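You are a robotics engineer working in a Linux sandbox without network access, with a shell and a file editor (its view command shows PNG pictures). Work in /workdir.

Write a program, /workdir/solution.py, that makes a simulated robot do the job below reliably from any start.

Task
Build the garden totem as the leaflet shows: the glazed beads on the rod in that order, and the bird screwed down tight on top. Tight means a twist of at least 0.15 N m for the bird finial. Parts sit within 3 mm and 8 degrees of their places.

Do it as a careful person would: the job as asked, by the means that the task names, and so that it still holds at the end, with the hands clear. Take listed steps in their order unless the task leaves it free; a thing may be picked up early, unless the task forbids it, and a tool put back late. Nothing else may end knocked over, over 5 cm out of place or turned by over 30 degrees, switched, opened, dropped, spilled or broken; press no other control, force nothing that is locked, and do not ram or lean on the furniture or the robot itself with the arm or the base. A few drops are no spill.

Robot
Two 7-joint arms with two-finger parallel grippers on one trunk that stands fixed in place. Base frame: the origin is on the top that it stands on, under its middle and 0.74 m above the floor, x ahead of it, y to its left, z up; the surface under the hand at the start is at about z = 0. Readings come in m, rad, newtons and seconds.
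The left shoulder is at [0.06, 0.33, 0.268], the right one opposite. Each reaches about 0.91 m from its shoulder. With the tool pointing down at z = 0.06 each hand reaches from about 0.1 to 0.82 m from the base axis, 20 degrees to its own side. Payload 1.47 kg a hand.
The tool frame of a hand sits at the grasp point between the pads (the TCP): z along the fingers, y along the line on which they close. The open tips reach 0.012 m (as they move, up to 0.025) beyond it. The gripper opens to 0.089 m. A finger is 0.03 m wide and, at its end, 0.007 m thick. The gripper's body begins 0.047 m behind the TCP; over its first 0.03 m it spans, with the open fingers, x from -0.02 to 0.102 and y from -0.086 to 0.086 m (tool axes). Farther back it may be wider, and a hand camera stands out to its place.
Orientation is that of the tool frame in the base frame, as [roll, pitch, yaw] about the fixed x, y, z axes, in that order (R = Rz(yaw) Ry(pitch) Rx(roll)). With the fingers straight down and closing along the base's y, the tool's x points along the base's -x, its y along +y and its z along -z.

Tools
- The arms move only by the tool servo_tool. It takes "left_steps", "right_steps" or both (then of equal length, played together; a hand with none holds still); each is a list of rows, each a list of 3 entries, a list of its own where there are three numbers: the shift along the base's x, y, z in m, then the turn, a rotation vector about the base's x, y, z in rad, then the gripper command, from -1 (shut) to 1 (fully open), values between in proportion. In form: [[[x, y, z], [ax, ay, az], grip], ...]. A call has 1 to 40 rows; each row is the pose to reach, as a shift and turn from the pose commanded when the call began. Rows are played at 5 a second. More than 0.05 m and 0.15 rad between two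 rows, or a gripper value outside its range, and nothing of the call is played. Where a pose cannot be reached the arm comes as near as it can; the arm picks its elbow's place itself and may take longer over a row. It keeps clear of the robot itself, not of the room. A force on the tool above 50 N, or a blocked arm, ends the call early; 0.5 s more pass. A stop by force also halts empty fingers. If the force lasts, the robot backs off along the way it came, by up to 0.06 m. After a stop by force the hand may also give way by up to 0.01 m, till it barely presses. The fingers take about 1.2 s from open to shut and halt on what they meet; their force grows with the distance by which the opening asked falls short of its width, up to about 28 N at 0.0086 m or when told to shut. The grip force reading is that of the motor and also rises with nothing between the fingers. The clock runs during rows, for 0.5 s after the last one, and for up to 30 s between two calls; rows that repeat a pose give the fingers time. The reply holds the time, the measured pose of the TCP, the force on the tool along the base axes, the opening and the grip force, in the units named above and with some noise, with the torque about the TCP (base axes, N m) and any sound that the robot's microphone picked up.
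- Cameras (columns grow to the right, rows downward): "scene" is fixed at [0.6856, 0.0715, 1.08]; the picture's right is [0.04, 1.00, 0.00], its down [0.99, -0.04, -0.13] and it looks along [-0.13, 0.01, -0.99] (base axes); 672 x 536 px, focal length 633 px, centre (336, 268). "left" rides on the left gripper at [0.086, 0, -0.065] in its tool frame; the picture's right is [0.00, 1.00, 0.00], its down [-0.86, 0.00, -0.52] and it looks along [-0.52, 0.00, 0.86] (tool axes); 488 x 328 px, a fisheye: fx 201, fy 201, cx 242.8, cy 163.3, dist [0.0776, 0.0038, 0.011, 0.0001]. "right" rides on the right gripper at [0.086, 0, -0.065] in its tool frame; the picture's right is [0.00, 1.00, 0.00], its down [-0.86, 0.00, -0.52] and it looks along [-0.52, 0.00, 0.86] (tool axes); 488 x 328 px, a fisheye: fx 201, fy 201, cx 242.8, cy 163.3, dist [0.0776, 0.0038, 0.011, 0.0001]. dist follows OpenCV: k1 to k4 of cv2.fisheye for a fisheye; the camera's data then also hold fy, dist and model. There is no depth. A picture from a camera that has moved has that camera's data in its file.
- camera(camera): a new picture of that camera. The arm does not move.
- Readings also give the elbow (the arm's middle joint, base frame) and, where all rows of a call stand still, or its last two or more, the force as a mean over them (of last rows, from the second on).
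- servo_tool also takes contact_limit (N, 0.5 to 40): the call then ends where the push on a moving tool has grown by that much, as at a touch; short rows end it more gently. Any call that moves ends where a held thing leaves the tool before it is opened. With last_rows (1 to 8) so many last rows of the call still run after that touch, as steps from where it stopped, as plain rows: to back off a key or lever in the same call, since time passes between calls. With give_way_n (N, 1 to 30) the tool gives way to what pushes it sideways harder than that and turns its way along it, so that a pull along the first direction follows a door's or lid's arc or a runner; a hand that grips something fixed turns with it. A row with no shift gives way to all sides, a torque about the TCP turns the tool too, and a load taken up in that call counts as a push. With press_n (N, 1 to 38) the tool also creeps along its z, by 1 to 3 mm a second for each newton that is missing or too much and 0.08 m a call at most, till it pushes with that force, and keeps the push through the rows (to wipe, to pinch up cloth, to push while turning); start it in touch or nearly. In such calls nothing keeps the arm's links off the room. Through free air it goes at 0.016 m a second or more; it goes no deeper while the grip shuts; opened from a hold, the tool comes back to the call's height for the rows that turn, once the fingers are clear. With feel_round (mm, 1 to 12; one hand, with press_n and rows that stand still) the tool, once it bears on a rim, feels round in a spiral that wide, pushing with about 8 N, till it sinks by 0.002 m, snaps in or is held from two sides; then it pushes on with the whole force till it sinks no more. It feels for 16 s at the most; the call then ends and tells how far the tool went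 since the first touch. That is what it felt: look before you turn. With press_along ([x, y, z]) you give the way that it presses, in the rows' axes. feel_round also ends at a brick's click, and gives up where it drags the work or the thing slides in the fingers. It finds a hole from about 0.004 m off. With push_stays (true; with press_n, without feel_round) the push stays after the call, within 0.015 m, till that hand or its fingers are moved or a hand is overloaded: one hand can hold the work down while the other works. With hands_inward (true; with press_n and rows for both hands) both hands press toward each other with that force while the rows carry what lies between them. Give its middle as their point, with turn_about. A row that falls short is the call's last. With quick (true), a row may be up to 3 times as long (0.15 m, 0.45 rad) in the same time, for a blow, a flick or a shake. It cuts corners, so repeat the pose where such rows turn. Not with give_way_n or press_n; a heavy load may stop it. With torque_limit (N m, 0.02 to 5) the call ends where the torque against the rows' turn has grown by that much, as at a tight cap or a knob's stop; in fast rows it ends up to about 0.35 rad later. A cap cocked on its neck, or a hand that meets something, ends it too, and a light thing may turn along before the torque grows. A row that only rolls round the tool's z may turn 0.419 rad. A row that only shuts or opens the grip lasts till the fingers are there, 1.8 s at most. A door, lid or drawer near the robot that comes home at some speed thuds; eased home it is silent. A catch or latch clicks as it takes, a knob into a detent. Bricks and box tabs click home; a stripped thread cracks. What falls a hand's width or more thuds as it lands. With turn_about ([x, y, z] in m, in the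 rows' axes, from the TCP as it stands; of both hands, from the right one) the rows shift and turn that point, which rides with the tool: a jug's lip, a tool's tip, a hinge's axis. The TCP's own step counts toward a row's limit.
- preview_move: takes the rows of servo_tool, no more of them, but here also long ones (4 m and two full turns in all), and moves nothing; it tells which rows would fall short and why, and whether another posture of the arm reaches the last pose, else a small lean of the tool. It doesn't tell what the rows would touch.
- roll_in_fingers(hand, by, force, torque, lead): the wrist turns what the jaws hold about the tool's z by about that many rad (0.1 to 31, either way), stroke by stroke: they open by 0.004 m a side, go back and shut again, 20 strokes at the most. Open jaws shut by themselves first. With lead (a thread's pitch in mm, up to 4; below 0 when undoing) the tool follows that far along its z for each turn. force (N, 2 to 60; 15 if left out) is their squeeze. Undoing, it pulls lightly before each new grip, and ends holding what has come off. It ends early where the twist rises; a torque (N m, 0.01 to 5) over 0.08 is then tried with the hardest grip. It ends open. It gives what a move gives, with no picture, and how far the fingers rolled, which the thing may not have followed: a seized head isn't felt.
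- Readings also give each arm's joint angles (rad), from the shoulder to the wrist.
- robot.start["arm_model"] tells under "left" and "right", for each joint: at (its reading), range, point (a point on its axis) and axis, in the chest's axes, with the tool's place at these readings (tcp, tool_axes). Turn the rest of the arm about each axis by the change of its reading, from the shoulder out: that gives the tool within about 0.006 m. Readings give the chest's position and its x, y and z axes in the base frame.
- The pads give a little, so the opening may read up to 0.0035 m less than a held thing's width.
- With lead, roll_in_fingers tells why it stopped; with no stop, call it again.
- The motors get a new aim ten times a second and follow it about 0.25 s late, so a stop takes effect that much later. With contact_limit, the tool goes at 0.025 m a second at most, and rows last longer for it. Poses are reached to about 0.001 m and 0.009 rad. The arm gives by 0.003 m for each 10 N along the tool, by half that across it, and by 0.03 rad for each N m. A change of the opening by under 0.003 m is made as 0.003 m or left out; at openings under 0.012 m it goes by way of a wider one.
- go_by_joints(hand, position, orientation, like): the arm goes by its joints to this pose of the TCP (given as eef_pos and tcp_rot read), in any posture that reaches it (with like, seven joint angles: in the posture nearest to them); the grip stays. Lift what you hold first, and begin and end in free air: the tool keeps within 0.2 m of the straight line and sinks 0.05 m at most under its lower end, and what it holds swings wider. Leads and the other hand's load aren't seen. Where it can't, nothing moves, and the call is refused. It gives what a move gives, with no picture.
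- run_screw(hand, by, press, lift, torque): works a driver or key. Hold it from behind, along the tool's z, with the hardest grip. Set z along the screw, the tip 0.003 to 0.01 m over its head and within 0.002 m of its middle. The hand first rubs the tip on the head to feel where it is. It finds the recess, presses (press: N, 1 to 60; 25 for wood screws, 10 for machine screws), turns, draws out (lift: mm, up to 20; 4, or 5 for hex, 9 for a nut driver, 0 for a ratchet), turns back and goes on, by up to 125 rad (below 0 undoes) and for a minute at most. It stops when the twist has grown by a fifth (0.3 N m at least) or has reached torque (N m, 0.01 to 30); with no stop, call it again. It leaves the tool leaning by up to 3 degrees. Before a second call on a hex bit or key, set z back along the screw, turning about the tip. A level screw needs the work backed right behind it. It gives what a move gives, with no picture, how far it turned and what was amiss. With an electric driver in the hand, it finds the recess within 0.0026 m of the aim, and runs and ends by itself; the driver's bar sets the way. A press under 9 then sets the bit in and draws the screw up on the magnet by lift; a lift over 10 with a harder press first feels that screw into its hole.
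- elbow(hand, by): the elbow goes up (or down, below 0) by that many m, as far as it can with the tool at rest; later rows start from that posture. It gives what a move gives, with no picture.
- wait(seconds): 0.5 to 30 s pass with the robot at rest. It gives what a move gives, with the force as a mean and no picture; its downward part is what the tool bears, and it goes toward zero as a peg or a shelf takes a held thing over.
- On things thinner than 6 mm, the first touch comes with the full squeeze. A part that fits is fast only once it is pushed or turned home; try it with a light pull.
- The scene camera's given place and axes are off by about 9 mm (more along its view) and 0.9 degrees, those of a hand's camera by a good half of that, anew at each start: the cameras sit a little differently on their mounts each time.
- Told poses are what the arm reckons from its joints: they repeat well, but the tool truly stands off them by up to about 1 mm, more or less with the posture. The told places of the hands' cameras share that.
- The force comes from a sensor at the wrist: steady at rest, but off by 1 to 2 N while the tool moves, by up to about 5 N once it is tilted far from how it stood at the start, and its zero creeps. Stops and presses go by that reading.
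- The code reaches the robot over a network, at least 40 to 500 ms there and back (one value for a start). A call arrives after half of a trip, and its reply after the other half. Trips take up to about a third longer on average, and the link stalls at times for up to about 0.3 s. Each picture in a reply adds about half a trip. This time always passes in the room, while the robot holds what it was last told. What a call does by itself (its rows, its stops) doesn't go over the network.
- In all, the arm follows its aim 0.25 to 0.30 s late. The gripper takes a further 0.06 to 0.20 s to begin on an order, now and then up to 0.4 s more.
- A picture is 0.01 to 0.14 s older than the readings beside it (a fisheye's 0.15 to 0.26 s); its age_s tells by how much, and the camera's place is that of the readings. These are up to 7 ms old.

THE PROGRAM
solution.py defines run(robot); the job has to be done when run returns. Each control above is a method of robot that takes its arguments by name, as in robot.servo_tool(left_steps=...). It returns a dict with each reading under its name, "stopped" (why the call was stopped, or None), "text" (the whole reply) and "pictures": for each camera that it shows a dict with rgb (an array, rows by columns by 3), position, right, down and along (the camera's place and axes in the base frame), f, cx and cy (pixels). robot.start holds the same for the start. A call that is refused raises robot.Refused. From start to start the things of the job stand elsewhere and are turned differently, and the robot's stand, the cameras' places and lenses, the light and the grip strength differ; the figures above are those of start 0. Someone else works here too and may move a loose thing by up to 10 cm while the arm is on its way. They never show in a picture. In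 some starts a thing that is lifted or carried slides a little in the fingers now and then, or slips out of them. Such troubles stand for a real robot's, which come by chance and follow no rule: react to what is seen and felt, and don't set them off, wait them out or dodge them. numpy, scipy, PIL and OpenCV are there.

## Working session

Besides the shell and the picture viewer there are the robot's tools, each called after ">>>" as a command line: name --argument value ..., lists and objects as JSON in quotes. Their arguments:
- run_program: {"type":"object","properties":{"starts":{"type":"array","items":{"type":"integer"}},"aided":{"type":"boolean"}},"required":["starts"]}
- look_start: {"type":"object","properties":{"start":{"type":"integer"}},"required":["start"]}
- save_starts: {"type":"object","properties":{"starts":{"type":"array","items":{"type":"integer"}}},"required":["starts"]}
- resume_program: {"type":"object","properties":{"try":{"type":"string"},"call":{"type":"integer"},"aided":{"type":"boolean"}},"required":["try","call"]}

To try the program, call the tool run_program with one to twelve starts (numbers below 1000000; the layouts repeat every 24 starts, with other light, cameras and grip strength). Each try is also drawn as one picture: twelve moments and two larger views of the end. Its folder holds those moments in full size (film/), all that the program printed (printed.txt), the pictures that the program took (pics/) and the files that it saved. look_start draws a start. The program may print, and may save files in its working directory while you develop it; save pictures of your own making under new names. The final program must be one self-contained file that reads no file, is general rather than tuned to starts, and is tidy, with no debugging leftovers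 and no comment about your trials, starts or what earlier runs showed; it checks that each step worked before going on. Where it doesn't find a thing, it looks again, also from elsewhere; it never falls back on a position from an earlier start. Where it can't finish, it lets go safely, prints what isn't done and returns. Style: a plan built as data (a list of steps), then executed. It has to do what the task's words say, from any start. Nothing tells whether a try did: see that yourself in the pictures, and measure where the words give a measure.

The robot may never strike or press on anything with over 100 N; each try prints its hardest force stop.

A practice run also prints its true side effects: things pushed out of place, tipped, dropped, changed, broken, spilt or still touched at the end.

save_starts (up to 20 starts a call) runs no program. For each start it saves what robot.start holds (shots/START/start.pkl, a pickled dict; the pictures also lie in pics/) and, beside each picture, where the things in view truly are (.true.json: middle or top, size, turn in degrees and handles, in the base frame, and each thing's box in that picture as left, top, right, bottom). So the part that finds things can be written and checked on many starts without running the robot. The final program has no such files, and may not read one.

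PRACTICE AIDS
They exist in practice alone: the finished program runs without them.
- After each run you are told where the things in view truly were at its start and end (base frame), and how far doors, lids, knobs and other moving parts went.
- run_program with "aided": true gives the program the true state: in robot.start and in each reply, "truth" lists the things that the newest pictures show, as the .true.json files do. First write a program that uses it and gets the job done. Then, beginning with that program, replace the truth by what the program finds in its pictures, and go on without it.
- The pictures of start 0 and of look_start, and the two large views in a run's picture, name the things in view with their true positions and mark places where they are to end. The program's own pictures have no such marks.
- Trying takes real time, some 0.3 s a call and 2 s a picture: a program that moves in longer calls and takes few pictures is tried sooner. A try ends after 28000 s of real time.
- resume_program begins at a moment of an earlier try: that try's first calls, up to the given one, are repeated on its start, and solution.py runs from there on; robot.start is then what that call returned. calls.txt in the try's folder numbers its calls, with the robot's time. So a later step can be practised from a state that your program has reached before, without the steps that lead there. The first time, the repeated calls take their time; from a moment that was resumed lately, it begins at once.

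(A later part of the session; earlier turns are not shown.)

```bash
cd /workdir && cat src/35_survey.py src/37_parts.py src/40_room.py src/50_chain.py
```

```text
# ---------------------------------------------------------------- finding the board, the leaflet and the foot

def flat_pose(x, y, yaw):
    return Pose([x, y, 0], turn([0, 0, yaw]))


def rectangle_rim(middle, half_a, half_b):
    """Points round a rectangle, and the outward direction at each."""
    points, outward = [], []
    for out, along in ((half_a, half_b), (half_b, half_a)):
        share = np.linspace(-0.88, 0.88, int(np.linalg.norm(along) / 0.02))[:, None]
        for side in (-1, 1):
            points.append(middle + side * np.array(out) + share * along)
            outward.append(np.tile(side * unit(out), (len(share), 1)))
    return np.vstack(points), np.vstack(outward)


CIRCLE = np.c_[np.cos(np.arange(24) * np.pi / 12), np.sin(np.arange(24) * np.pi / 12), np.zeros(24)]
RIMS = {   # rim points, outward directions, what lies inside the rim, what lies outside it
    "board": (*rectangle_rim(UP * BOARD[2], BOARD * [1, 0, 0], BOARD * [0, 1, 0]), "board", "wood"),
    "leaflet": (*rectangle_rim(UP * LEAFLET[2] / 2, LEAFLET * [1, 0, 0], LEAFLET * [0, -1, 0.5]), "white", "bench"),
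    "foot": (CIRCLE * FOOT_RADIUS + UP * 0.03, CIRCLE, "stone", "board"),
}


def find_rim(name, views, about, spans, step, finest):
    """Search a grid of places round a pose, ever finer, for a thing's rim; gives its pose and the rim's share seen."""
    rim, outward, inner, outer = RIMS[name]
    arm = np.abs(rim[:, 0]).max()
    while True:
        steps = np.array([step, step, 1.5 * step / arm])
        counts = np.ceil(np.array(spans) / steps - 1e-6)
        places = grid(*[np.arange(-n, n + 1) * size for n, size in zip(counts, steps)])
        turns = about.R @ turn(places[:, 2:] * UP)
        middles = about.outward(places * [1, 1, 0])[:, None]
        inside, outside = (middles + (rim + side * max(0.8 * step, finest) * outward) @ turns.transpose(0, 2, 1)
                           for side in (-1, 1))
        score = sum((view.finds(inner, inside) & view.finds(outer, outside)).mean(1) for view in views)
        best = places[np.argmax(score)]
        near = (np.abs(places - best) <= 2.1 * steps).all(1) & (score >= 0.95 * score.max())
        about = about @ flat_pose(*places[near].mean(0))
        if step < 0.6 * finest:
            return about, score.max()
        spans, step = 1.5 * steps * (counts > 0), step / 2


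# ---------------------------------------------------------------- finding the parts in pictures

def sightings(view, name, room):
    """Patches with a part's glaze and about its size: where each lies, and how well it suits."""
    shape, eye = SHAPES[name], view.pose.p
    mask = view.mask("white" if shape.glaze == "grey" else shape.glaze)
    mask = cv2.morphologyEx(mask, cv2.MORPH_OPEN, np.ones((3, 3), np.uint8))
    found = []
    for contour in cv2.findContours(mask, cv2.RETR_LIST, cv2.CHAIN_APPROX_NONE)[0]:
        if len(contour) < 20 or cv2.contourArea(contour, oriented=True) > 0:
            continue
        rays = view.rays(contour[:, 0].astype(float))
        frame = swing(UP, rays.mean(0))
        rays = rays @ frame
        flat = (rays[:, :2] / np.maximum(rays[:, 2:], 0.1)).astype(np.float32)
        middle, sides, _ = cv2.minAreaRect(flat)
        place = view.on_level(view.pixels_of_rays(frame @ np.r_[middle, 1]), 0.027)
        distance = np.linalg.norm(place - eye)
        length, width = (np.sort(sides)[::-1] + 1 / view.focal[0]) * distance
        fill = cv2.contourArea(flat) / max(sides[0] * sides[1], 1e-9)
        size = length / (shape.radius + shape.bound)
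        if (0.65 < size < 1.35 and width > 0.45 * max(length, shape.height) and fill > 0.4
                and room.on_bench(place) and not room.hidden(eye, place)):
            found.append((place, fill * (1.2 - 2 * abs(size - 1)) / (0.5 + distance)))
    return found


def likely_places(name, views, room):
    """Where a part may lie by the views, the likeliest place first."""
    left, places = [s for view in views for s in sightings(view, name, room)], []
    while left:
        points, scores = (np.array(column) for column in zip(*left))
        near = np.linalg.norm(points[:, None] - points, axis=-1) < 0.035
        group = near[np.argmax(near @ scores)]
        places.append(np.average(points[group], axis=0, weights=scores[group] ** 3))
        left = [sighting for sighting, taken in zip(left, group) if not taken]
    return places


def crossing(name, views, about, room):
    """Where the sight lines to a part cross, near an expected place."""
    weights, pulls = 0.003 * np.eye(3), 0.003 * about
    for view in views:
        places = [place for place, _ in sightings(view, name, room) if np.linalg.norm(place - about) < 0.04]
        if places:
            line = unit(places[0] - view.pose.p)
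            across = np.eye(3) - np.outer(line, line)
            weights, pulls = weights + across, pulls + across @ places[0]
    return np.linalg.solve(weights, pulls)


def resting_turns(name):
    """The ways a part may have come to rest, roughly."""
    headings = turn(np.arange(12)[:, None] * np.pi / 6 * UP)
    if name == "bird":
        return [heading @ turn([roll, 0, 0]) for heading in headings for roll in (-np.pi / 2, 0, np.pi / 2)]
    turns = [np.eye(3)] + list(headings[::2] @ turn([0.4, 0, 0]))
    if name == "cone":
        return turns + list(headings @ turn([2.0, 0, 0])) + [turn([np.pi, 0, 0])]
    return turns + list(headings[:6] @ turn([np.pi / 2, 0, 0]))


def standing_fit(name, views, place, room, searches=(8, 4, 2.5)):
    """The fit of a bead that stands on the table or the board."""
    shape = SHAPES[name]
    level = room.support(place, 0.0) + shape.height / 2
    return Fit(shape, Pose([*place[:2], level]), views, [0.01, 0.01, 0.0005, 0, 0, 0], searches)


def resting_fit(name, views, about, room):
    """The best fit of a loose part near a place, however it lies."""
    shape, place = SHAPES[name], crossing(name, views, about, room)
    spreads = [0.01, 0.01, 0.01, 0.3, 0.3, 0.3 if name == "bird" else 0]
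    rough = [Fit(shape, Pose(place, R), views, spreads, (9, 5)) for R in resting_turns(name)]
    rough.sort(key=lambda fit: -fit.quality)
    best = max((Fit(shape, fit.pose, views, spreads, (5, 3, 2.5)) for fit in rough[:3]), key=lambda fit: fit.quality)
    if name != "bird":
        standing = standing_fit(name, views, best.pose.p, room)
        level_ground = room.support(best.pose.p, shape.radius) is not None
        if standing.quality > (0.85 if level_ground and abs(best.pose.axis[2]) > 0.8 else 0.97) * best.quality:
            return standing
    return best


def fit_mount(camera, views, marks, searches):
    """Fit a camera's mount together with the places of marks (shape and pose pairs); gives the marks anew."""
    def changed(change):
        shifts = np.c_[change[6:].reshape(-1, 2), np.zeros(len(marks))]
        return nudged(camera.mount, change[:6]), [(s, pose.shifted(by)) for (s, pose), by in zip(marks, shifts)]

    def misses(change):
        mount, moved = changed(change)
        drift = np.r_[mount.p, turn_vector(mount.R)] / spreads[:6]
        return np.concatenate([0.3 * drift] + [e.misses(*mark, mount) for mark, row in zip(moved, edges) for e in row])

    spreads = np.array([0.005, 0.005, 0.008, 0.01, 0.01, 0.01] + [0.01] * 2 * len(marks))
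    for search in searches:
        edges = [[Edges(view, shape, pose, search) for view in views] for shape, pose in marks]
        edges = [[e for e in row if len(e.normals) > 0.3 * e.expected] for row in edges]
        camera.mount, marks = changed(least_change(misses, spreads, scale=search / 5))
    return marks


# ---------------------------------------------------------------- what is where

def cylinder_gap(points, radius, low, high):
    """Distance from points to a cylinder about the z axis; negative inside."""
    side = np.hypot(points[..., 0], points[..., 1]) - radius
    end = np.maximum(low - points[..., 2], points[..., 2] - high)
    return np.hypot(np.maximum(side, 0), np.maximum(end, 0)) + np.minimum(np.maximum(side, end), 0)


def box_gap(points, low, high):
    """Distance from points to a box along the axes; negative inside."""
    over = np.maximum(np.subtract(low, points), np.subtract(points, high))
    return np.linalg.norm(np.maximum(over, 0), axis=-1) + np.minimum(over.max(-1), 0)


class Room:
    """The places of all things. The board's y axis points to the bench's front edge."""

    def __init__(self):
        self.board = self.foot = self.leaflet = None
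        self.back = -BENCH[0, 1]
        self.leaflet_doubt = 0.02
        self.loose = {}
        self.stack = []

    def seat(self, name):
        """Where the middle of a part sits on the rod."""
        below = self.stack[:self.stack.index(name)] if name in self.stack else self.stack
        return self.foot.p + UP * (FOOT_TOP + sum(SHAPES[n].height for n in below) + SHAPES[name].height / 2)

    def support(self, p, reach):
        """Height of the surface round a point, or None where the board's edge lies within reach of it."""
        outside = (np.abs(self.board.inward(p)[:2]) - BOARD[:2]).max()
        return None if abs(outside) < reach else 0.0 if outside > 0 else BOARD[2]

    def on_bench(self, p):
        return box_gap(self.board.inward(p)[..., :2], *BENCH) < 0.02

    def ground_gap(self, points):
        """Distance to the table and the board."""
        half = BOARD + [3 * MM, 3 * MM, 0]
        return np.minimum(points[..., 2], box_gap(self.board.inward(points), -half, half))

    def totem_gap(self, points):
        local = points - self.foot.p
        gap = np.minimum(cylinder_gap(local, FOOT_RADIUS, 0, FOOT_RIM), cylinder_gap(local, ROD_RADIUS, 0, ROD_TOP))
        for name in self.stack:
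            shape, local = SHAPES[name], points - self.seat(name)
            gap = np.minimum(gap, cylinder_gap(local, shape.radius, -0.03, 0.037) if name == "bird" else shape.gap(local))
        return gap

    def leaflet_gap(self, points):
        u, v, w = np.moveaxis(self.leaflet.inward(points), -1, 0)
        face = unit([LEAFLET[2], 2 * LEAFLET[1]])
        slope = np.maximum((v - LEAFLET[1]) * face[0] + w * face[1], 0)
        return np.maximum(box_gap(np.stack([u, v, w], -1), -LEAFLET, LEAFLET), slope)

    def furniture_gap(self, points):
        """Distance to the leaflet and to what stands behind the bench."""
        return np.minimum(self.leaflet_gap(points) - self.leaflet_doubt, self.board.inward(points)[..., 1] + self.back)

    def parts_gap(self, points, skip=None):
        """Distance to the loose parts, less an allowance for how well they are known."""
        gap = np.ones(points.shape[:-1])
        for name, pose in self.loose.items():
            if name != skip:
                gap = np.minimum(gap, SHAPES[name].gap(pose.inward(points)) - 3 * MM)
        return gap

    def hidden(self, eyes, target, clearance=0.0):
        """From which places the leaflet or the totem is in the way of a look at the target."""
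        line = target + np.linspace(0, 1, 60)[:, None] * (np.asarray(eyes)[..., None, :] - target)
        return np.minimum(self.leaflet_gap(line), self.totem_gap(line)).min(-1) <= clearance


# ---------------------------------------------------------------- arm kinematics

class Chain:
    """Kinematics of one arm from the robot's own description, for many postures at once."""

    SEEDS = np.array([[0.0, 0.2, 0.0, 1.7, 0.0, 1.2, 0.0],
                      [1.2, -0.6, -0.9, 2.0, -0.5, 1.5, 0.0],
                      [-1.2, -0.4, 1.0, 2.0, 0.4, 1.4, 0.0],
                      [-0.5, 0.7, 0.8, 1.5, -0.6, 1.3, 0.0],
                      [0.4, 0.6, -0.6, 1.5, 0.5, 1.3, 0.0]])

    def __init__(self, model, chest):
        self.at = np.array(model["at"])
        self.low, self.high = np.array(model["range"]).T
        self.points = np.array(model["point"]) + chest
        self.axes = unit(model["axis"])
        self.ends = np.vstack([self.points[1:], np.array(model["tcp"]) + chest])
        self.tool = Rotation.from_matrix(np.array(model["tool_axes"]).T).as_matrix()
        self.skew = np.cross(np.eye(3)[None], self.axes[:, None])
        self.shoulder = self.points[0]
        self.wrist_sense = np.sign(self.axes[6] @ self.tool[:, 2])

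    def forward(self, q):
        """Tool places, tool axes, joint points and joint axes for rows of joint angles."""
        change = (q - self.at)[:, :, None, None]
        R, p = np.broadcast_to(np.eye(3), (len(q), 3, 3)), np.broadcast_to(self.shoulder, (len(q), 3))
        points, axes = [], []
        for j, K in enumerate(self.skew):
            points.append(p)
            axes.append(R @ self.axes[j])
            R = R @ (np.eye(3) + np.sin(change[:, j]) * K + (1 - np.cos(change[:, j])) * (K @ K))
            p = p + R @ (self.ends[j] - self.points[j])
        return p, R @ self.tool, np.stack(points, 1), np.stack(axes, 1)

    def follow(self, q, p_goal, R_goal, rounds, turret=(-np.pi, np.pi)):
        """Least joint motion from q to the goals, the first joint within `turret`; also tells which were reached."""
        q = q.copy()
        for k in range(rounds + 1):
            p, R, points, axes = self.forward(q)
            miss = np.hstack([p_goal - p, 0.3 * turn_vector(R_goal @ R.transpose(0, 2, 1))])
            if k == rounds:
                return q, np.linalg.norm(miss, axis=1) < 0.5 * MM
            J = np.concatenate([np.cross(axes, p[:, None] - points), 0.3 * axes], 2)
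            J[(q[:, 0] <= turret[0]) | (q[:, 0] >= turret[1]), 0] = 0
            step = (J @ np.linalg.solve(J.transpose(0, 2, 1) @ J + 1e-4 * np.eye(6), miss[..., None]))[..., 0]
            q += step * np.minimum(1, 0.4 / np.maximum(np.abs(step).max(1, keepdims=True), 1e-9))
            q[:, :6] = np.clip(q[:, :6], self.low[:6], self.high[:6])
            q[:, 0] = np.clip(q[:, 0], *turret)

    def postures(self, poses, near, turret):
        """Several postures for each tool pose: the joint angles, and the number of the pose each belongs to."""
        p = np.array([pose.p for pose in poses])
        R = np.array([pose.R for pose in poses])
        reach = p - 0.25 * R[:, :, 2] - self.shoulder
        q = np.tile(np.vstack([self.SEEDS, near]), (len(poses), 1, 1))
        q[:, :-1, 0] += (self.axes[0, 2] * np.arctan2(reach[:, 1], reach[:, 0]))[:, None]
        q[..., 2] += q[..., 0] - np.clip(q[..., 0], *turret)
        q[..., 0] = np.clip(q[..., 0], turret[0] + 0.05, turret[1] - 0.05)
        owner = np.repeat(np.arange(len(poses)), q.shape[1])
        q, p, R = q.reshape(-1, 7), p[owner], R[owner]
        _, now, _, axes = self.forward(q)
        q[:, 6] += np.arctan2((np.cross(now[:, :, 1], R[:, :, 1]) * axes[:, 6]).sum(1),
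                              (now[:, :, 1] * R[:, :, 1]).sum(1))
        q, reached = self.follow(q, p, R, 16, turret)
        q[:, 6] = (q[:, 6] + np.pi) % (2 * np.pi) - np.pi
        return q[reached], owner[reached]

    def spare(self, q):
        """How far the joints are from the nearest end of their range."""
        return np.minimum(q - self.low, self.high - q).min(-1)
```

```bash
cd /workdir && cat src/60_arm.py
```

```text
# ---------------------------------------------------------------- one arm

OPEN = 0.0888
PAD = 0.015              # half width of a finger
SLACK = 0.007            # room beside each open finger
TRAVEL_ROOM = 0.02
EYE, GAZE = np.array([0.086, 0, -0.065]), unit([-0.517, 0, 0.856])      # the hand camera, in tool axes


def finger_tip(gap):
    """How far the finger tips reach beyond the TCP at an opening."""
    return np.sqrt(0.055 ** 2 - (gap / 2 - 0.009) ** 2) - 0.030


def finger_points(gap):
    """Points on both fingers, in tool axes."""
    tip, across = finger_tip(gap), [-PAD, 0.0, PAD]
    one = np.vstack([grid(across, [0, 0.007], [0]), grid(across[::2], [0, 0.008], [-0.014]),
                     grid(across[::2], [0, 0.014], [-0.024]), grid(across[::2], [0.02], [-0.04]),
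                     grid(across, [0.034], [-0.058])]) + [0, gap / 2, tip]
    return np.vstack([one, one * [1, -1, 1]])


def palm_gap(points):
    """Distance from points in tool axes to the hand's body, its camera and the block on its back."""
    return np.minimum.reduce([box_gap(points, [-0.02, -0.07, -0.1], [0.02, 0.07, -0.047]),
                              box_gap(points, [0.02, -0.02, -0.1], [0.118, 0.02, -0.052]),
                              box_gap(points, [-0.056, -0.017, -0.113], [0.0, 0.017, -0.077]),
                              box_gap(points, [-0.0375, -0.04, -0.3], [0.0375, 0.04, -0.1])])


HAND_POINTS = np.vstack([grid([-0.02, 0.02], [-0.05, -0.025, 0, 0.025, 0.05], [-0.047, -0.077]),
                         grid([-0.02, 0.02], [-0.07, 0.07], [-0.075]),
                         grid([-0.0375, 0.0375], [-0.02, 0, 0.02], [-0.105, -0.15]),
                         grid([0.0], [-0.055, 0.055], [-0.145]),
                         grid([-0.056], [-0.017, 0.017], [-0.077, -0.113]),
                         grid([0.05], [-0.02, 0.02], [-0.075]),
                         grid([0.074, 0.106], [-0.023, 0, 0.023], [-0.048]),
                         grid([0.123], [-0.023, 0, 0.023], [-0.085])])
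# Balls that cover the links: from joint point, to joint point, share of the way, offset along the link's hinge, radius.
LINK_BALLS = np.array([(0, 2, 0.0, 0.068, 0.058), (0, 2, 0.2, 0.068, 0.058), (0, 2, 0.4, 0.05, 0.06),
                       (0, 2, 0.45, 0, 0.06), (0, 2, 0.75, 0, 0.06), (3, 4, 0.0, 0.04, 0.062), (3, 4, 0.0, -0.04, 0.062),
                       (3, 4, 0.25, 0, 0.09), (3, 4, 0.5, 0, 0.085), (3, 4, 0.75, 0, 0.09), (3, 4, 1.0, 0, 0.085),
                       (5, 6, 0.5, 0, 0.07), (5, 6, 1.0, 0, 0.05)])
POST_RADIUS, COLUMN_RADIUS = 0.08, 0.068


class Arm:
    """Motion of one arm, with checks of its way against the room and the robot itself."""

    def __init__(self, robot, name, room, readings):
        self.robot, self.name, self.room, self.readings = robot, name, room, readings
        self.chain = Chain(robot.start["arm_model"][name], np.array(robot.start["chest position"]))
        self.camera = Camera(robot, name)
        self.other = None
        self.grip = 1.0
        self.load = self.held = None        # the name of the part in the fingers, and its pose in tool axes
        self.width = OPEN                   # the width of that part between the fingers
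        self.way_out = []                   # poses that lead from a tight place back into free air
        self.parked = False
        self.random = np.random.default_rng(0)

    def reading(self, key):
        return np.array(self.readings[f"{self.name}_{key}"])

    @property
    def q(self):
        return self.reading("joint angles")

    @property
    def pose(self):
        return Pose(self.reading("eef_pos"), Rotation.from_euler("xyz", self.reading("tcp_rot")).as_matrix())

    @property
    def gap(self):
        return float(self.reading("finger_gap"))

    @property
    def holds(self):
        return self.load is not None and self.gap > 0.6 * self.width

    def call(self, tool, **arguments):
        self.parked = False
        try:
            reply = getattr(self.robot, tool)(**arguments)
        except self.robot.Refused as refusal:
            raise Trouble(f"{tool} was refused: {refusal}")
        self.readings.update(reply)
        return reply

    # ---- checking postures and ways

    def balls(self, q):
        """Tool places and axes, and the middles of the link balls."""
        p, R, points, axes = self.chain.forward(q)
        first, last = LINK_BALLS[:, :2].astype(int).T
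        a, b, side = points[:, first], points[:, last], axes[:, np.maximum(first, 1)] * self.chain.axes[0, 2]
        return p, R, a + LINK_BALLS[:, 2, None] * (b - a) + LINK_BALLS[:, 3, None] * side

    def column_gap(self, points):
        return cylinder_gap(points - self.chain.shoulder * [1, 1, 0], COLUMN_RADIUS, 0, 0.32)

    def body_gap(self, points):
        """Distance to the robot's post and the other arm."""
        p, R, balls = self.other.balls(self.other.q[None])
        centres = np.vstack([balls[0], Pose(p[0], R[0]).outward([[0, 0, -0.04], [0.06, 0, -0.09]])])
        radii = np.r_[LINK_BALLS[:, 4], 0.09, 0.06]
        gap = (np.linalg.norm(points[..., None, :] - centres, axis=-1) - radii).min(-1)
        return np.minimum.reduce([gap, cylinder_gap(points, POST_RADIUS, 0, 1), self.other.column_gap(points)])

    def link_room(self, q):
        """Least distance of the links from everything else."""
        balls, room, radii = self.balls(q)[2], self.room, LINK_BALLS[:, 4]
        gap = np.minimum.reduce([balls[..., 2] - PARTS_TOP + 0.02, room.totem_gap(balls), room.furniture_gap(balls),
                                 self.body_gap(balls) + 0.02]) - radii
        return np.minimum(gap.min(1), (self.column_gap(balls[:, -3:]) - radii[-3:] + 0.02).min(1))

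    def hand_room(self, p, R, gaps, skip=None):
        """Least distance of the hand from the ground and totem, and from everything else."""
        local = np.vstack([HAND_POINTS] + [finger_points(gap) for gap in gaps])
        points, room = p[:, None] + local @ R.transpose(0, 2, 1), self.room
        others = np.minimum.reduce([room.parts_gap(points, skip), room.furniture_gap(points), self.column_gap(points)])
        return np.minimum(room.ground_gap(points), room.totem_gap(points)).min(1), others.min(1)

    def free_room(self, q):
        """Least distance of the whole arm, with what it holds, from everything else and from the layer of parts."""
        p, R, _ = self.balls(q)
        room, local = self.room, np.vstack([HAND_POINTS, finger_points(self.gap)])
        points = p[:, None] + local @ R.transpose(0, 2, 1)
        rod = room.foot.p + np.arange(0.06, ROD_TOP, 0.02)[:, None] * UP
        hand = p[:, None] + np.array([[0, 0, -0.03], [0.06, 0, -0.09]]) @ R.transpose(0, 2, 1)
        gaps = [points[..., 2] - PARTS_TOP, room.totem_gap(points), room.furniture_gap(points), self.column_gap(points),
                palm_gap((rod - p[:, None]) @ R), self.body_gap(hand) - 0.07, room.totem_gap(p[:, None]) - self.gap / 2]
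        if self.load:
            held = (p + R @ self.held.p)[:, None]
            gaps += [gap - SHAPES[self.load].bound
                     for gap in (held[..., 2] - PARTS_TOP, room.totem_gap(held), room.furniture_gap(held))]
        return np.minimum.reduce([self.link_room(q)] + [gap.min(1) for gap in gaps])

    def turret_range(self):
        """How far the first joint can turn either way before the shoulder comes near the furniture."""
        turns = np.linspace(self.chain.low[0], self.chain.high[0], 120)
        q = np.tile(self.q, (len(turns) + 1, 1))
        q[1:, 0] = turns
        gap = self.room.furniture_gap(self.balls(q)[2][:, 0]) - LINK_BALLS[0, 4]
        blocked = turns[gap[1:] < min(1.3 * TRAVEL_ROOM, gap[0])]
        return (blocked[blocked < q[0, 0]].max(initial=turns[0]) + 0.05,
                blocked[blocked > q[0, 0]].min(initial=turns[-1]) - 0.05)

    def best_postures(self, ways, roll=0.0):
        """For each way (tool poses joined by straight lines, then a roll) the best first posture and its cost."""
        costs, postures = np.full(len(ways), np.inf), np.zeros((len(ways), 7))
        if not ways:
            return costs, postures
        first, owner = self.chain.postures([way[0] for way in ways], self.q, self.turret_range())
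        if not len(first):
            return costs, postures
        q, good = first, np.ones(len(first), bool)
        spare, room, moved = self.chain.spare(q), self.link_room(q), np.zeros(len(q))
        good &= room > 0.5 * TRAVEL_ROOM
        for k in range(1, len(ways[0])):
            for share in (0.33, 0.67, 1.0):
                poses = [way[k - 1].toward(way[k], share) for way in ways]
                after, reached = self.chain.follow(q, np.array([pose.p for pose in poses])[owner],
                                                   np.array([pose.R for pose in poses])[owner], 4)
                moved += np.abs(after - q).max(1)
                q, good = after, good & reached
                spare, room = np.minimum(spare, self.chain.spare(q)), np.minimum(room, self.link_room(q))
        spare = np.minimum(spare, self.chain.spare(q + np.eye(7)[6] * self.chain.wrist_sense * roll))
        cost = (0.15 * np.linalg.norm(first - self.q, axis=1) + 0.6 * moved
                + 4 * np.maximum(0.5 - spare, 0) + 25 * np.maximum(0.05 - room, 0))
        cost[~good | (spare < 0.1) | (room < 0.005)] = np.inf
        for k in np.argsort(-cost):
            costs[owner[k]], postures[owner[k]] = cost[k], first[k]
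        return costs, postures

    def legs_clear(self, starts, ends, ease):
        """Which moves by joints stay clear, and close enough to the straight line for the robot to accept them."""
        share = np.linspace(0, 1, 24)
        q = starts[:, None] + share[:, None] * (ends - starts)[:, None]
        p = self.chain.forward(q.reshape(-1, 7))[0].reshape(len(q), -1, 3)
        line = p[:, :1] + share[:, None] * (p[:, -1:] - p[:, :1])
        good = (np.linalg.norm(p - line, axis=-1).max(1) < 0.17)
        good &= p[..., 2].min(1) > np.minimum(p[:, 0, 2], p[:, -1, 2]) - 0.04
        if good.any():
            room = self.free_room(q[good].reshape(-1, 7)).reshape(good.sum(), -1)
            gone = np.linalg.norm(p[good][:, :, None] - ease[0], axis=-1)
            good[good] = (room >= np.minimum(TRAVEL_ROOM, (ease[1] + 0.15 * gone).min(-1))).all(1)
        return good

    def stopovers(self, ends, count):
        """Free postures scattered about the way between two postures, mostly higher up."""
        random = self.random
        share = np.clip(random.uniform(-0.25, 1.25, (count, 1)), 0, 1)
        scatter = random.uniform(0, 1, (count, 1))
        q = ends[0] + share * (ends[1] - ends[0]) + scatter * random.normal(0, 0.4, (count, 7))
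        q = np.clip(q, self.chain.low + 0.15, self.chain.high - 0.15)
        first, last = self.chain.forward(ends)[0]
        p = first + share * (last - first) + scatter * random.normal(0, 0.12, (count, 3)) * [1, 1, 0]
        p[:, 2] += random.uniform(0, 1, count) * np.maximum(0.45 - p[:, 2], 0.08)
        q, reached = self.chain.follow(q, p, self.chain.forward(q)[1], 10, self.turret_range())
        q = q[reached & (self.chain.spare(q) > 0.1)]
        return q[self.free_room(q) > 1.2 * TRAVEL_ROOM]

    def route(self, goal):
        """Postures that lead from the present one to the goal through free air, if there are any."""
        ends = np.array([self.q, goal])
        ease = self.chain.forward(ends)[0], self.free_room(ends) - 4 * MM
        if self.legs_clear(ends[:1], ends[1:], ease)[0]:
            return [goal]
        for count in (30, 120, 400):
            nodes = np.vstack([ends, self.stopovers(ends, count)])
            lengths = 1 + np.linalg.norm(nodes[:, None] - nodes, axis=-1) ** 1.3
            clear = np.zeros(lengths.shape, bool)
            a, b = np.repeat([0, 1], len(nodes)), np.tile(np.arange(len(nodes)), 2)
            for _ in range(count):
                clear[a, b] = clear[b, a] = good = self.legs_clear(nodes[a], nodes[b], ease)
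                lengths[a[~good], b[~good]] = lengths[b[~good], a[~good]] = np.inf
                way, before = [0], dijkstra(lengths, indices=1, return_predecessors=True)[1]
                while before[way[-1]] >= 0:
                    way.append(before[way[-1]])
                if way[-1] != 1:
                    break
                a, b = np.array(way[:-1]), np.array(way[1:])
                a, b = a[~clear[a, b]], b[~clear[a, b]]
                if not len(a):
                    return list(nodes[way[1:]])
        return None

    # ---- moving

    def travel(self, postures, costs):
        """Go by joints to the cheapest of some postures that there is a way to; tells which one it was."""
        costs, route = np.array(costs, float), None
        for _ in range(4):
            if route is None and np.isfinite(costs).any():
                k = int(np.argmin(costs))
                route = self.route(postures[k])
                costs += 3 * (np.linalg.norm((postures - postures[k])[:, :6], axis=1) < 1.2)
                costs[k] = np.inf
        if route is None:
            raise OutOfReach(f"the {self.name} arm finds no clear way")
        for q in route:
            p, R, _, _ = self.chain.forward(q[None])
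            reply = self.call("go_by_joints", hand=self.name, position=p[0].tolist(),
                              orientation=roll_pitch_yaw(R[0]).tolist(), like=q.tolist())
            if reply["stopped"]:
                raise Trouble(f"the {self.name} arm was stopped on its way: {reply['stopped']}")
        return k

    def begin(self, ways, extra_costs=0.0, roll=0.0):
        """Go to the beginning of the best of some ways; gives that way."""
        costs, postures = self.best_postures(ways, roll)
        return ways[self.travel(postures, costs + extra_costs)]

    def park(self):
        """Go where the arm is out of the other's way and off the parts."""
        if self.parked:
            return
        around = self.chain.shoulder * [1, 1, 0] + 0.38 * UP
        poses = [Pose(around + radius * out, leaning(np.arctan2(out[1], out[0]) + heading, 0))
                 for out in CIRCLE[CIRCLE[:, 0] > -0.1] for radius in (0.3, 0.4) for heading in (-0.8, 0.8, -2.2, 2.2)]
        costs, postures = self.best_postures([[pose] for pose in poses])
        places = self.room.board.inward([pose.p for pose in poses])
        costs += 25 * np.maximum(0.33 - box_gap(places, -BOARD - UP, BOARD + UP), 0)
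        costs += 25 * np.maximum(0.5 - np.linalg.norm(places[:, :2], axis=1), 0)
        costs[(self.free_room(postures) < TRAVEL_ROOM) | (places[:, 1] < 0.16 - self.room.back)] = np.inf
        self.travel(postures, costs)
        self.parked = True

    def play(self, rows, **limits):
        """Play rows of servo_tool; tells why the call was stopped, if it was."""
        return self.call("servo_tool", **{f"{self.name}_steps": rows}, **limits)["stopped"]

    def slide(self, *poses, step=0.025, rest=2, **limits):
        """Move the tool in straight lines through the poses."""
        start = last = self.pose
        rows = []
        for pose in poses:
            count = max(np.linalg.norm(pose.p - last.p) / step,
                        np.linalg.norm(turn_vector(pose.R @ last.R.T)) / 0.12, 1)
            for share in np.linspace(0, 1, int(np.ceil(count - 1e-6)) + 1)[1:]:
                between = last.toward(pose, share)
                rows.append([(between.p - start.p).tolist(), turn_vector(between.R @ start.R.T).tolist(), self.grip])
            last = pose
        return self.play(rows + rows[-1:] * rest, **limits)

    def shift(self, by, **options):
        return self.slide(self.pose.shifted(by), **options)

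    def ease(self, pose):
        """Move slowly to a pose that should be reached without a touch."""
        stopped = self.slide(pose, contact_limit=8)
        if stopped:
            raise Trouble(f"the {self.name} hand did not get through: {stopped}")

    def settle(self, pose):
        """Bring the tool to a pose as closely as the arm can."""
        for _ in range(3):
            miss = pose.p - self.pose.p
            if np.linalg.norm(miss * [1, 1, 0.4]) > 0.4 * MM or np.linalg.norm(turn_vector(pose.R @ self.pose.R.T)) > 0.02:
                self.slide(pose)

    def rest(self, rows=2):
        self.play([[[0, 0, 0], [0, 0, 0], self.grip]] * rows)

    def set_gap(self, gap):
        self.grip = float(np.clip(2 * gap / OPEN - 1, -1, 1))
        self.rest(3)

    def roll(self, angle, sink=0.0, **limits):
        """Turn the tool about its own z while it sinks."""
        axis = self.pose.axis
        shares = np.linspace(0, 1, int(np.ceil(abs(angle) / 0.4)) + 1)[1:]
        rows = [[(share * sink * axis).tolist(), (share * angle * axis).tolist(), self.grip] for share in shares]
        return self.play(rows + rows[-1:] * 2, **limits)

    def withdraw(self):
        """Leave a tight place by the way noted on going in. Fingers that carry nothing open first."""
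        way, self.way_out = self.way_out, []
        if way and not self.load:
            self.set_gap(self.width + 2 * SLACK)
        if way and self.slide(*way):
            raise Trouble(f"the {self.name} hand was stopped on its way out")

    def let_go(self, *way_out):
        self.load, self.way_out = None, list(way_out)
        self.withdraw()

    def view(self):
        """A picture from the hand's camera, once the arm has come to rest."""
        self.rest()
        return self.camera.view()
```

```bash
cd /workdir && cat src/70_scout.py src/75_grasps.py
```

```text
# ---------------------------------------------------------------- looking about

class Scout:
    """Keeps the room's places true to what the cameras show."""

    def __init__(self, robot, room, arms):
        self.robot, self.room, self.arms = robot, room, arms
        self.scene = Camera(robot, "scene")

    def arms_for(self, place):
        """Both arms, the one that is better placed for a point first."""
        return sorted(self.arms, key=lambda arm: abs(np.linalg.norm((place - arm.chain.shoulder)[:2]) - 0.42))

    def look(self, arm, target, distance, slant, unlike=()):
        """A picture of a target, about `slant` off the plumb line, from another side than the views in `unlike`."""
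        arm.other.park()
        lean = slant - angle_between(GAZE, UP)
        headings, steeper, farther = grid(np.arange(16) * np.pi / 8, [-0.5, -0.25, 0, 0.25], [0, 0.4]).T
        turns = np.array([leaning(heading, lean + more) for heading, more in zip(headings, steeper)])
        eyes = target - distance * (1 + farther[:, None]) * (turns @ GAZE)
        costs, postures = arm.best_postures([[Pose(eye - R @ EYE, R)] for eye, R in zip(eyes, turns)])
        costs += 2 * np.abs(steeper) + 3 * farther
        if np.linalg.norm((target - self.room.foot.p)[:2]) > FOOT_RADIUS:
            costs += 4 * self.room.hidden(eyes, target + 0.01 * UP, 0.0) + self.room.hidden(eyes, target, 0.02)
        for view in unlike:
            costs += 5 * np.maximum(unit(eyes - target) @ unit(view.pose.p - target) - 0.5, 0)
        costs[arm.free_room(postures) < TRAVEL_ROOM] = np.inf
        arm.travel(postures, costs)
        return arm.view()

    def find_bench(self):
        """Find the board, the leaflet and the foot roughly. The robot stands on the bench's deep side."""
        room, cameras = self.room, [self.scene] + [arm.camera for arm in self.arms]
        views = [View(self.robot.start["pictures"][camera.name], camera) for camera in cameras]
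        for again in range(3):
            if again:
                for arm in self.arms:
                    arm.shift(0.06 * UP)
                views += [camera.view() for camera in cameras]
            board, board_seen = find_rim("board", views, flat_pose(0.5, 0, 0), (0.25, 0.35, np.pi / 2), 0.035, 0.012)
            room.board = board @ flat_pose(0, 0, np.pi * (board.inward([0, 0, 0])[1] > 0))
            room.leaflet, leaflet_seen = find_rim("leaflet", views, room.board @ flat_pose(0, -0.3, 0),
                                                  (0.15, 0.08, 0.3), 0.02, 0.012)
            if self.find_foot(views) and board_seen > 0.6 and leaflet_seen > 0.3:
                break
        else:
            raise Trouble("the board, the foot or the leaflet is not to be seen")
        room.back = max(-BENCH[0, 1], *(0.085 - room.board.inward(arm.chain.shoulder)[1] for arm in self.arms))
        self.note_parts(views)
        for arm in self.arms:
            if arm.pose.p[2] < 0.3:
                arm.shift((0.3 - arm.pose.p[2]) * UP)

    def find_foot(self, views):
        foot, seen = find_rim("foot", views, self.room.board, (0.25, 0.12, 0), 0.02, 0.012)
        if seen > 0.4:
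            self.room.foot = Pose(foot.p)
        return seen > 0.4

    def note_parts(self, views):
        """Note the loose parts that are new in the views, or gone from their places and seen elsewhere."""
        room = self.room
        for name in set(SHAPES) - set(room.stack) - {arm.load for arm in self.arms}:
            if name in room.loose:
                points = room.loose[name].p + 0.012 * CIRCLE
                clear = [view for view in views
                         if view.shows(view.pixels(points)).all() and not room.hidden(view.pose.p, points[0])]
                if not clear or any(view.finds(SHAPES[name].glaze, points).mean() > 0.3 for view in clear):
                    continue
            places = likely_places(name, views, room)
            if places:
                room.loose[name] = Pose(places[0])

    def calibrate(self, arm):
        """Learn where a hand's camera truly sits, from looks at the foot and the beads round it."""
        room, views = self.room, []
        for distance, slant in ((0.36, 0.55), (0.24, 0.8), (0.42, 0.3), (0.22, 0.9), (0.3, 0.7)):
            try:
                views.append(self.look(arm, room.foot.p + 0.04 * UP, distance, slant, views))
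            except OutOfReach:
                continue
        if len(views) < 3 or not self.find_foot(views):
            raise Trouble(f"the {arm.name} camera gets too few looks at the foot")
        marks = fit_mount(arm.camera, views, [(FOOT, room.foot)], (16, 10, 6, 4))
        room.foot = marks[0][1]
        self.note_parts(views)
        for name in (name for name in room.loose if name != "bird"):
            fit = standing_fit(name, views, crossing(name, views, room.loose[name].p, room), room)
            if fit.quality > 0.4 and room.support(fit.pose.p, fit.shape.radius) is not None:
                marks.append((fit.shape, fit.pose))
        room.foot = fit_mount(arm.camera, views, marks, (4, 3, 2.5))[0][1]
        if Fit(FOOT, room.foot, views, [MM, MM, 0, 0, 0, 0], (2.5,)).quality < 0.5:
            raise Trouble(f"the {arm.name} camera's pictures do not agree")
        return views

    def survey(self):
        """Calibrate both hand cameras, and find the board and the leaflet exactly."""
        room = self.room
        for arm in sorted(self.arms, key=lambda arm: np.linalg.norm(arm.pose.p - room.foot.p)):
            arm.park()
        self.note_parts([self.scene.view()])
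        views = [view for arm in self.arms for view in self.calibrate(arm)]
        room.board = find_rim("board", views, room.board, (0.04, 0.02, 0.04), 0.01, 0.004)[0]
        room.leaflet = find_rim("leaflet", views, room.leaflet, (0.04, 0.03, 0.06), 0.012, 0.005)[0]
        room.leaflet_doubt = 0.01

    def look_by_any(self, target, distance, slant, unlike=()):
        for arm in self.arms_for(target):
            try:
                return self.look(arm, target, distance, slant, unlike)
            except OutOfReach:
                continue

    def search(self, name):
        """Places to try for a part: where it was seen last, then what ever more looks over the bench show."""
        room = self.room
        if name in room.loose:
            yield room.loose[name].p
        for arm in self.arms:
            arm.park()
        yield from likely_places(name, [self.scene.view()], room)[:2]
        for x, y in ((-0.2, 0), (0.2, 0), (-0.45, 0), (0.45, 0), (0, -0.12), (-0.4, -0.35), (0.4, -0.35), (0, -0.5)):
            view = self.look_by_any(room.board.outward([x, y, 0]), 0.4, 0.4)
            if view:
                yield from likely_places(name, [view], room)[:2]

    def examine(self, name, place):
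        """The pose of a part near a place, from close looks; also brings its neighbours up to date."""
        room, views, unseen = self.room, [], 0
        while len(views) < 4 and unseen < 2:
            view = self.look_by_any(place, 0.19, 0.85, views[-2:])
            if view is None:
                break
            views.append(view)
            self.note_parts([view])
            near = [p for p in likely_places(name, [view], room) if np.linalg.norm(p - place) < 0.15]
            place, unseen = near[0] if near else place, unseen + (not near)
            fit = resting_fit(name, views[-2:], place, room) if len(views) > 1 else None
            if fit and fit.worst > 0.4:
                for other, pose in room.loose.items():
                    if other != name and np.linalg.norm(pose.p - place) < 0.17:
                        beside = resting_fit(other, views[-2:], pose.p, room)
                        room.loose[other] = beside.pose if beside.worst > 0.3 else pose
                return fit.pose

    def locate(self, name):
        for place in self.search(name):
            pose = self.examine(name, place)
            if pose:
                self.room.loose[name] = pose
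                return pose
        raise Trouble(f"the {name} is nowhere to be seen")

    def sight_foot(self, view):
        """Take the foot's place from a view; tells whether the view shows it well enough."""
        fit = Fit(FOOT, self.room.foot, [view], [0.004, 0.004, 0, 0, 0, 0], (8, 4, 2.5))
        if fit.quality > 0.4:
            self.room.foot = fit.pose
        return fit.quality > 0.4

    def seek_foot(self, arm):
        """Look for the foot with one arm's camera, from one side after the other."""
        views = []
        for _ in range(3):
            views.append(self.look(arm, self.room.foot.p + 0.04 * UP, 0.34, 0.6, views))
            if self.sight_foot(views[-1]) or (self.find_foot(views[-1:]) and self.sight_foot(views[-1])):
                return
        raise Trouble("the foot is not to be seen")

    def on_rod(self, name, views):
        """The fit of a part at its seat on the rod, if the views show it about there."""
        seat, bird = self.room.seat(name), name == "bird"
        guesses = [Pose(seat + 0.004 * UP, turn(k * np.pi / 6 * UP)) for k in range(12)] if bird else [Pose(seat)]
        fit = max((Fit(SHAPES[name], guess, views, [2 * MM, 2 * MM, 0.005, 0.02, 0.02, 0.3 * bird], (10, 5, 2.5))
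                   for guess in guesses), key=lambda fit: fit.quality)
        if fit.quality > 0.3 and np.linalg.norm((fit.pose.p - seat)[:2]) < 0.006:
            return fit

    def side_views(self, name, count):
        """Pictures of a part's seat on the rod, from different sides."""
        views = []
        for _ in range(count):
            view = self.look_by_any(self.room.seat(name), 0.22, 1.1, views)
            if view is None:
                raise Trouble("there is no way to look at the totem")
            self.sight_foot(view)
            views.append(view)
        return views


# ---------------------------------------------------------------- ways to hold a part

HOVER = 0.005                       # height over the rod's top from which a part is put on
HEADINGS = np.arange(24) * np.pi / 12
LEANS = np.radians([-90, -75, -60, -45, -30, -15, 0, 15, 26, 33, 40, 50, 60, 75, 90])
PAD_MARGINS = {0.012: 0.0, 0.009: 0.3, 0.0065: 0.7, 0.0047: 1.2, 0.0036: 1.8}      # contact to pad's rim: cost
SOCKET_WIDTH, BODY_WIDTH = 0.029, 0.026
FIRST_TURN = 4.0                    # rad that the bird is turned under a light push to start its thread


class Grasp:
    """A pose of the tool round a part. Grasps of one `family` differ only in how deep they take the part."""

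    def __init__(self, part, tool, width, cost, family):
        self.part, self.tool, self.width, self.cost, self.family = part, tool, width, cost, family
        self.held = tool.inverse() @ part

    def way(self):
        """From above, at right angles to the line on which the fingers close."""
        across = self.tool.R[:, 1]
        return [self.tool.shifted(0.075 * unit(UP - across * across[2])), self.tool]

    def reversed(self):
        """The same pinch with the camera on the other side."""
        return Grasp(self.part, self.tool @ flat_pose(0, 0, np.pi), self.width, self.cost, ("reversed", self.family))


def pinches(part, point, axes, width, family):
    """Grasps that pinch a point of a part, with the pads' low corners reaching less and less far past it."""
    R = part.R @ axes
    if R[2, 2] > -0.4 or abs(R[2, 1]) > 0.6:
        return []
    low_side = np.clip(-R[2, 0] / 0.25, -1, 1)
    return [Grasp(part, Pose(part.outward(point) - R @ [low_side * (PAD - margin), 0, finger_tip(width) - margin], R),
                  width, cost + 3 * R[2, 1] ** 2 + 1 + R[2, 2], family) for margin, cost in PAD_MARGINS.items()]


def spins(name, pose):
    """All poses that a bead looks the same in, beginning with its y axis level."""
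    level = unit(np.cross(UP, pose.axis)) if abs(pose.axis[2]) < 0.9999 else pose.R[:, 1]
    R = np.column_stack([np.cross(level, pose.axis), level, pose.axis])
    flips = [R] if SHAPES[name].waist else [R, R @ turn([0, np.pi, 0])]
    return [Pose(pose.p, flip @ turn(heading * UP)) for flip in flips for heading in HEADINGS]


def waist_grasps(name, pose):
    shape = SHAPES[name]
    return [grasp for k, part in enumerate(spins(name, pose)) for lean in LEANS
            for grasp in pinches(part, shape.waist * UP, leaning(0, lean), 2 * shape.radius, (k, lean))]


def end_grasps(name, pose):
    """Grasps by the two ends, for a part that lies on its side."""
    point, width = ([-0.009, 0, -0.006], 0.042) if name == "bird" else ([0, 0, 0], SHAPES[name].height)
    return [grasp for flip in (-1, 1) for heading in HEADINGS
            for grasp in pinches(pose, point, turn(heading * UP) @ turn([flip * np.pi / 2, 0, 0]), width,
                                 ("ends", flip, heading))]


def socket_grasps(pose, pitches=(0.0, 0.3, 0.6)):
    """Grasps of the lying bird by its socket, the camera at the socket's end; a pitch leans the hand off the body."""
    grasps = []
    for roll in HEADINGS:
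        for pitch in pitches:
            R = pose.R @ turn(roll * UP) @ leaning(0, np.pi / 2 + pitch)
            for margin, cost in ((0.009, 0.0), (0.006, 0.8), (0.0035, 1.6)):
                contact = [-0.009 + 0.002 * pitch, 0, finger_tip(SOCKET_WIDTH) - margin + 0.003 * pitch]
                tool = Pose(pose.outward([0, 0, -0.0205]) - R @ contact, R)
                if R[2, 2] < -0.6:
                    grasps.append(Grasp(pose, tool, SOCKET_WIDTH, cost + 3 * abs(pitch) + 6 * R[2, 1] ** 2, (roll, pitch)))
    return grasps


def body_grasps(pose):
    """The two grasps of the bird from over its back, in which it is screwed on."""
    return [Grasp(pose, pose @ Pose((finger_tip(BODY_WIDTH) - 0.009) * UP, leaning(heading, 0)), BODY_WIDTH, 0.0, heading)
            for heading in (0, np.pi)]


def all_grasps(name, pose):
    """Every way to hold a part, whatever can be done with it then."""
    if name != "bird":
        return waist_grasps(name, pose) + end_grasps(name, pose)
    by_socket = socket_grasps(pose, (-0.45, -0.25, 0.0, 0.3, 0.6))
    return by_socket + [grasp.reversed() for grasp in by_socket] + body_grasps(pose) + end_grasps(name, pose)


def tool_arrays(poses):
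    return np.array([pose.p for pose in poses]), np.array([pose.R for pose in poses])


def clear_grasps(arm, name, grasps):
    """The best grasp of each family at which the hand touches nothing else."""
    best = {}
    for width in {grasp.width for grasp in grasps}:
        alike = [grasp for grasp in grasps if grasp.width == width]
        ground, others = arm.hand_room(*tool_arrays([grasp.tool for grasp in alike]), [width, width + 2 * SLACK], name)
        for grasp, below, beside in zip(alike, ground, others):
            grasp.cost += 300 * max(0.004 - below, 0) + 120 * max(0.015 - beside, 0)
            if below > 1.2 * MM and beside > 0 and grasp.cost < best.get(grasp.family, (np.inf,))[0]:
                best[grasp.family] = grasp.cost, grasp
    return [grasp for _, grasp in best.values()]


def passes_rod(arm, name, held, width):
    """Whether a bead that is held like this can go down to its seat with the hand clear of the rod and the stack."""
    room = arm.room
    seat = room.seat(name)
    tool = Pose(seat) @ held.inverse()
    rod = tool.inward(seat + np.linspace(0, ROD_TOP - seat[2], 40)[:, None] * UP)
    hand = tool.outward(np.vstack([HAND_POINTS, finger_points(width), finger_points(width + 2 * SLACK)]))
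    return tool.axis[2] < 0.15 and palm_gap(rod).min() > ROD_RADIUS + 3 * MM and room.totem_gap(hand).min() > 0.7 * MM


def over_rod(room, name, height=HOVER):
    return room.foot.p + UP * (ROD_TOP + SHAPES[name].height / 2 + height)


def rod_ways(arm, name, held, width):
    """Ways onto the rod from all sides: a place to look from, over the rod, at the seat, and away; with costs."""
    room, ways = arm.room, []
    for heading in HEADINGS:
        hover, seated = (Pose(p, turn(heading * UP)) @ held.inverse() for p in (over_rod(room, name), room.seat(name)))
        back = 0.03 * UP - 0.08 * (hover.R @ GAZE) * [1, 1, 0]
        ways.append([hover.shifted(back), hover, seated, seated.backed(0.08)])
    beside = np.minimum(*(arm.hand_room(*tool_arrays([way[k] for way in ways]), [width + 2 * SLACK], name)[1]
                          for k in (2, 3)))
    return ways, np.where(beside > 0.005, 100 * np.maximum(0.03 - beside, 0), np.inf)


def reaches_rod(arm):
    """Whether an arm can set the bird on the rod."""
    ways, extra = rod_ways(arm, "bird", body_grasps(Pose([0, 0, 0]))[0].held, BODY_WIDTH)
    return bool(np.isfinite(arm.best_postures(ways, FIRST_TURN)[0] + extra).any())


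def threading_grasps(arm, name, pose):
    """The grasps of a bead in which this arm can also put it on the rod."""
    grasps, passing, costs = [], {}, {}
    for grasp in waist_grasps(name, pose):
        key = (grasp.family[1], *np.round(grasp.held.p, 3))
        if key not in passing:
            passing[key] = passes_rod(arm, name, grasp.held, grasp.width)
        if passing[key]:
            grasps.append(grasp)
    grasps = clear_grasps(arm, name, grasps)
    for grasp in grasps:
        lean = grasp.family[1]
        if lean not in costs:
            ways, extra = rod_ways(arm, name, grasp.held, grasp.width)
            costs[lean] = (arm.best_postures(ways)[0] + extra).min()
        grasp.cost += 0.5 * costs[lean]
    return grasps


def resting_ways(arm, lay):
    """Ways to put the held part down on a free spot of the board, upright if it can be, else as it lay; with costs."""
    room, name, shape = arm.room, arm.load, SHAPES[arm.load]
    spots = room.board.outward(grid(np.arange(-0.24, 0.25, 0.04), [-0.09, -0.03, 0.03, 0.09], [BOARD[2]]))
    free = np.minimum.reduce([room.parts_gap(spots + 0.015 * UP), room.totem_gap(spots), room.leaflet_gap(spots) - 0.06])
    stretch = np.abs([np.linalg.norm((spots - a.chain.shoulder)[:, :2], axis=1) - 0.44 for a in (arm, arm.other)])
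    spot_costs = 60 * np.maximum(0.09 - free, 0) + np.dot([20, 60], np.maximum(stretch - 0.14, 0)) + stretch.sum(0)
    ways, costs = [], []
    for R, cost in ((np.eye(3), 0.0), (lay.R, 4.0)):
        tool = Pose(shape.depth(R) * UP, R) @ arm.held.inverse()
        lift = max(1.5 * MM - tool.outward(np.vstack([HAND_POINTS, finger_points(arm.width)]))[:, 2].min(), 0)
        for k in np.argsort(spot_costs)[:12]:
            for heading in HEADINGS[::2]:
                down = Pose(spots[k] + lift * UP, turn(heading * UP)) @ tool
                ways.append([down.shifted(0.075 * UP), down])
                costs.append(cost + spot_costs[k] + 700 * lift)
    ground, others = arm.hand_room(*tool_arrays([way[1] for way in ways]), [arm.width + 2 * SLACK], name)
    return ways, np.where((ground > 0) & (others > 0.01), costs, np.inf)


def meeting_ways(giver):
    """Poses of the giver at which the other hand can take the bird by its body, and that hand's grasps; with costs."""
    taker, room, random = giver.other, giver.room, giver.random
    gives, takes = [], []
    while len(gives) < 400:
        place = room.board.outward(random.uniform([-0.3, -0.1, 0.13], [0.3, 0.1, 0.26]))
        toward = place - giver.chain.shoulder
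        heading = np.arctan2(toward[1], toward[0]) + random.uniform(-1.5, 1.5)
        give = Pose(place, leaning(heading, random.uniform(0.3, 1.5)) @ turn(random.uniform(-0.5, 0.5) * UP))
        take = body_grasps(give @ giver.held)[len(gives) % 2].tool
        if room.totem_gap(place[None])[0] > 0.09:
            gives.append([give, give.backed(0.12)])
            takes.append([take.backed(0.11), take])
    give_costs, postures = giver.best_postures(gives)
    take_costs, _ = taker.best_postures(takes)
    near = np.minimum.reduce([giver.free_room(postures)] + [
        np.minimum(*arm.hand_room(*tool_arrays([way[k] for way in ways]), [0.05]))
        for arm, ways in ((giver, gives), (taker, takes)) for k in (0, 1)])
    heights = np.array([way[0].p[2] for way in gives])
    return postures, np.where(near > TRAVEL_ROOM, give_costs + take_costs + 8 * heights, np.inf)


def steadying_ways(arm, gap):
    """Ways to set both finger tips on the foot's top, out of the sweep of the hand that turns the bird; with costs."""
    room, ways = arm.room, []
    for heading in HEADINGS:
        for lean in (-1.0, -1.15, -1.3):
            R = leaning(heading, lean)
            tips = room.foot.p + (FOOT_RIM + 0.012) * UP - 0.042 * unit(R[:, 2] * [1, 1, 0])
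            over = Pose(tips - R @ [-PAD, 0, finger_tip(gap)], R)
            ways.append([over.backed(0.08).shifted(0.02 * UP), over])
    costs, postures = arm.best_postures(ways)
    totem, others = arm.hand_room(*tool_arrays([way[1] for way in ways]), [gap])
    sweep = (cylinder_gap(arm.balls(postures)[2] - room.foot.p, 0.14, 0.27, 0.5) - LINK_BALLS[:, 4]).min(1)
    costs += 100 * np.maximum(0.03 - others, 0)
    return ways, postures, np.where((totem > 0.008) & (others > 0.008) & (sweep > 0.04), costs, np.inf)
```

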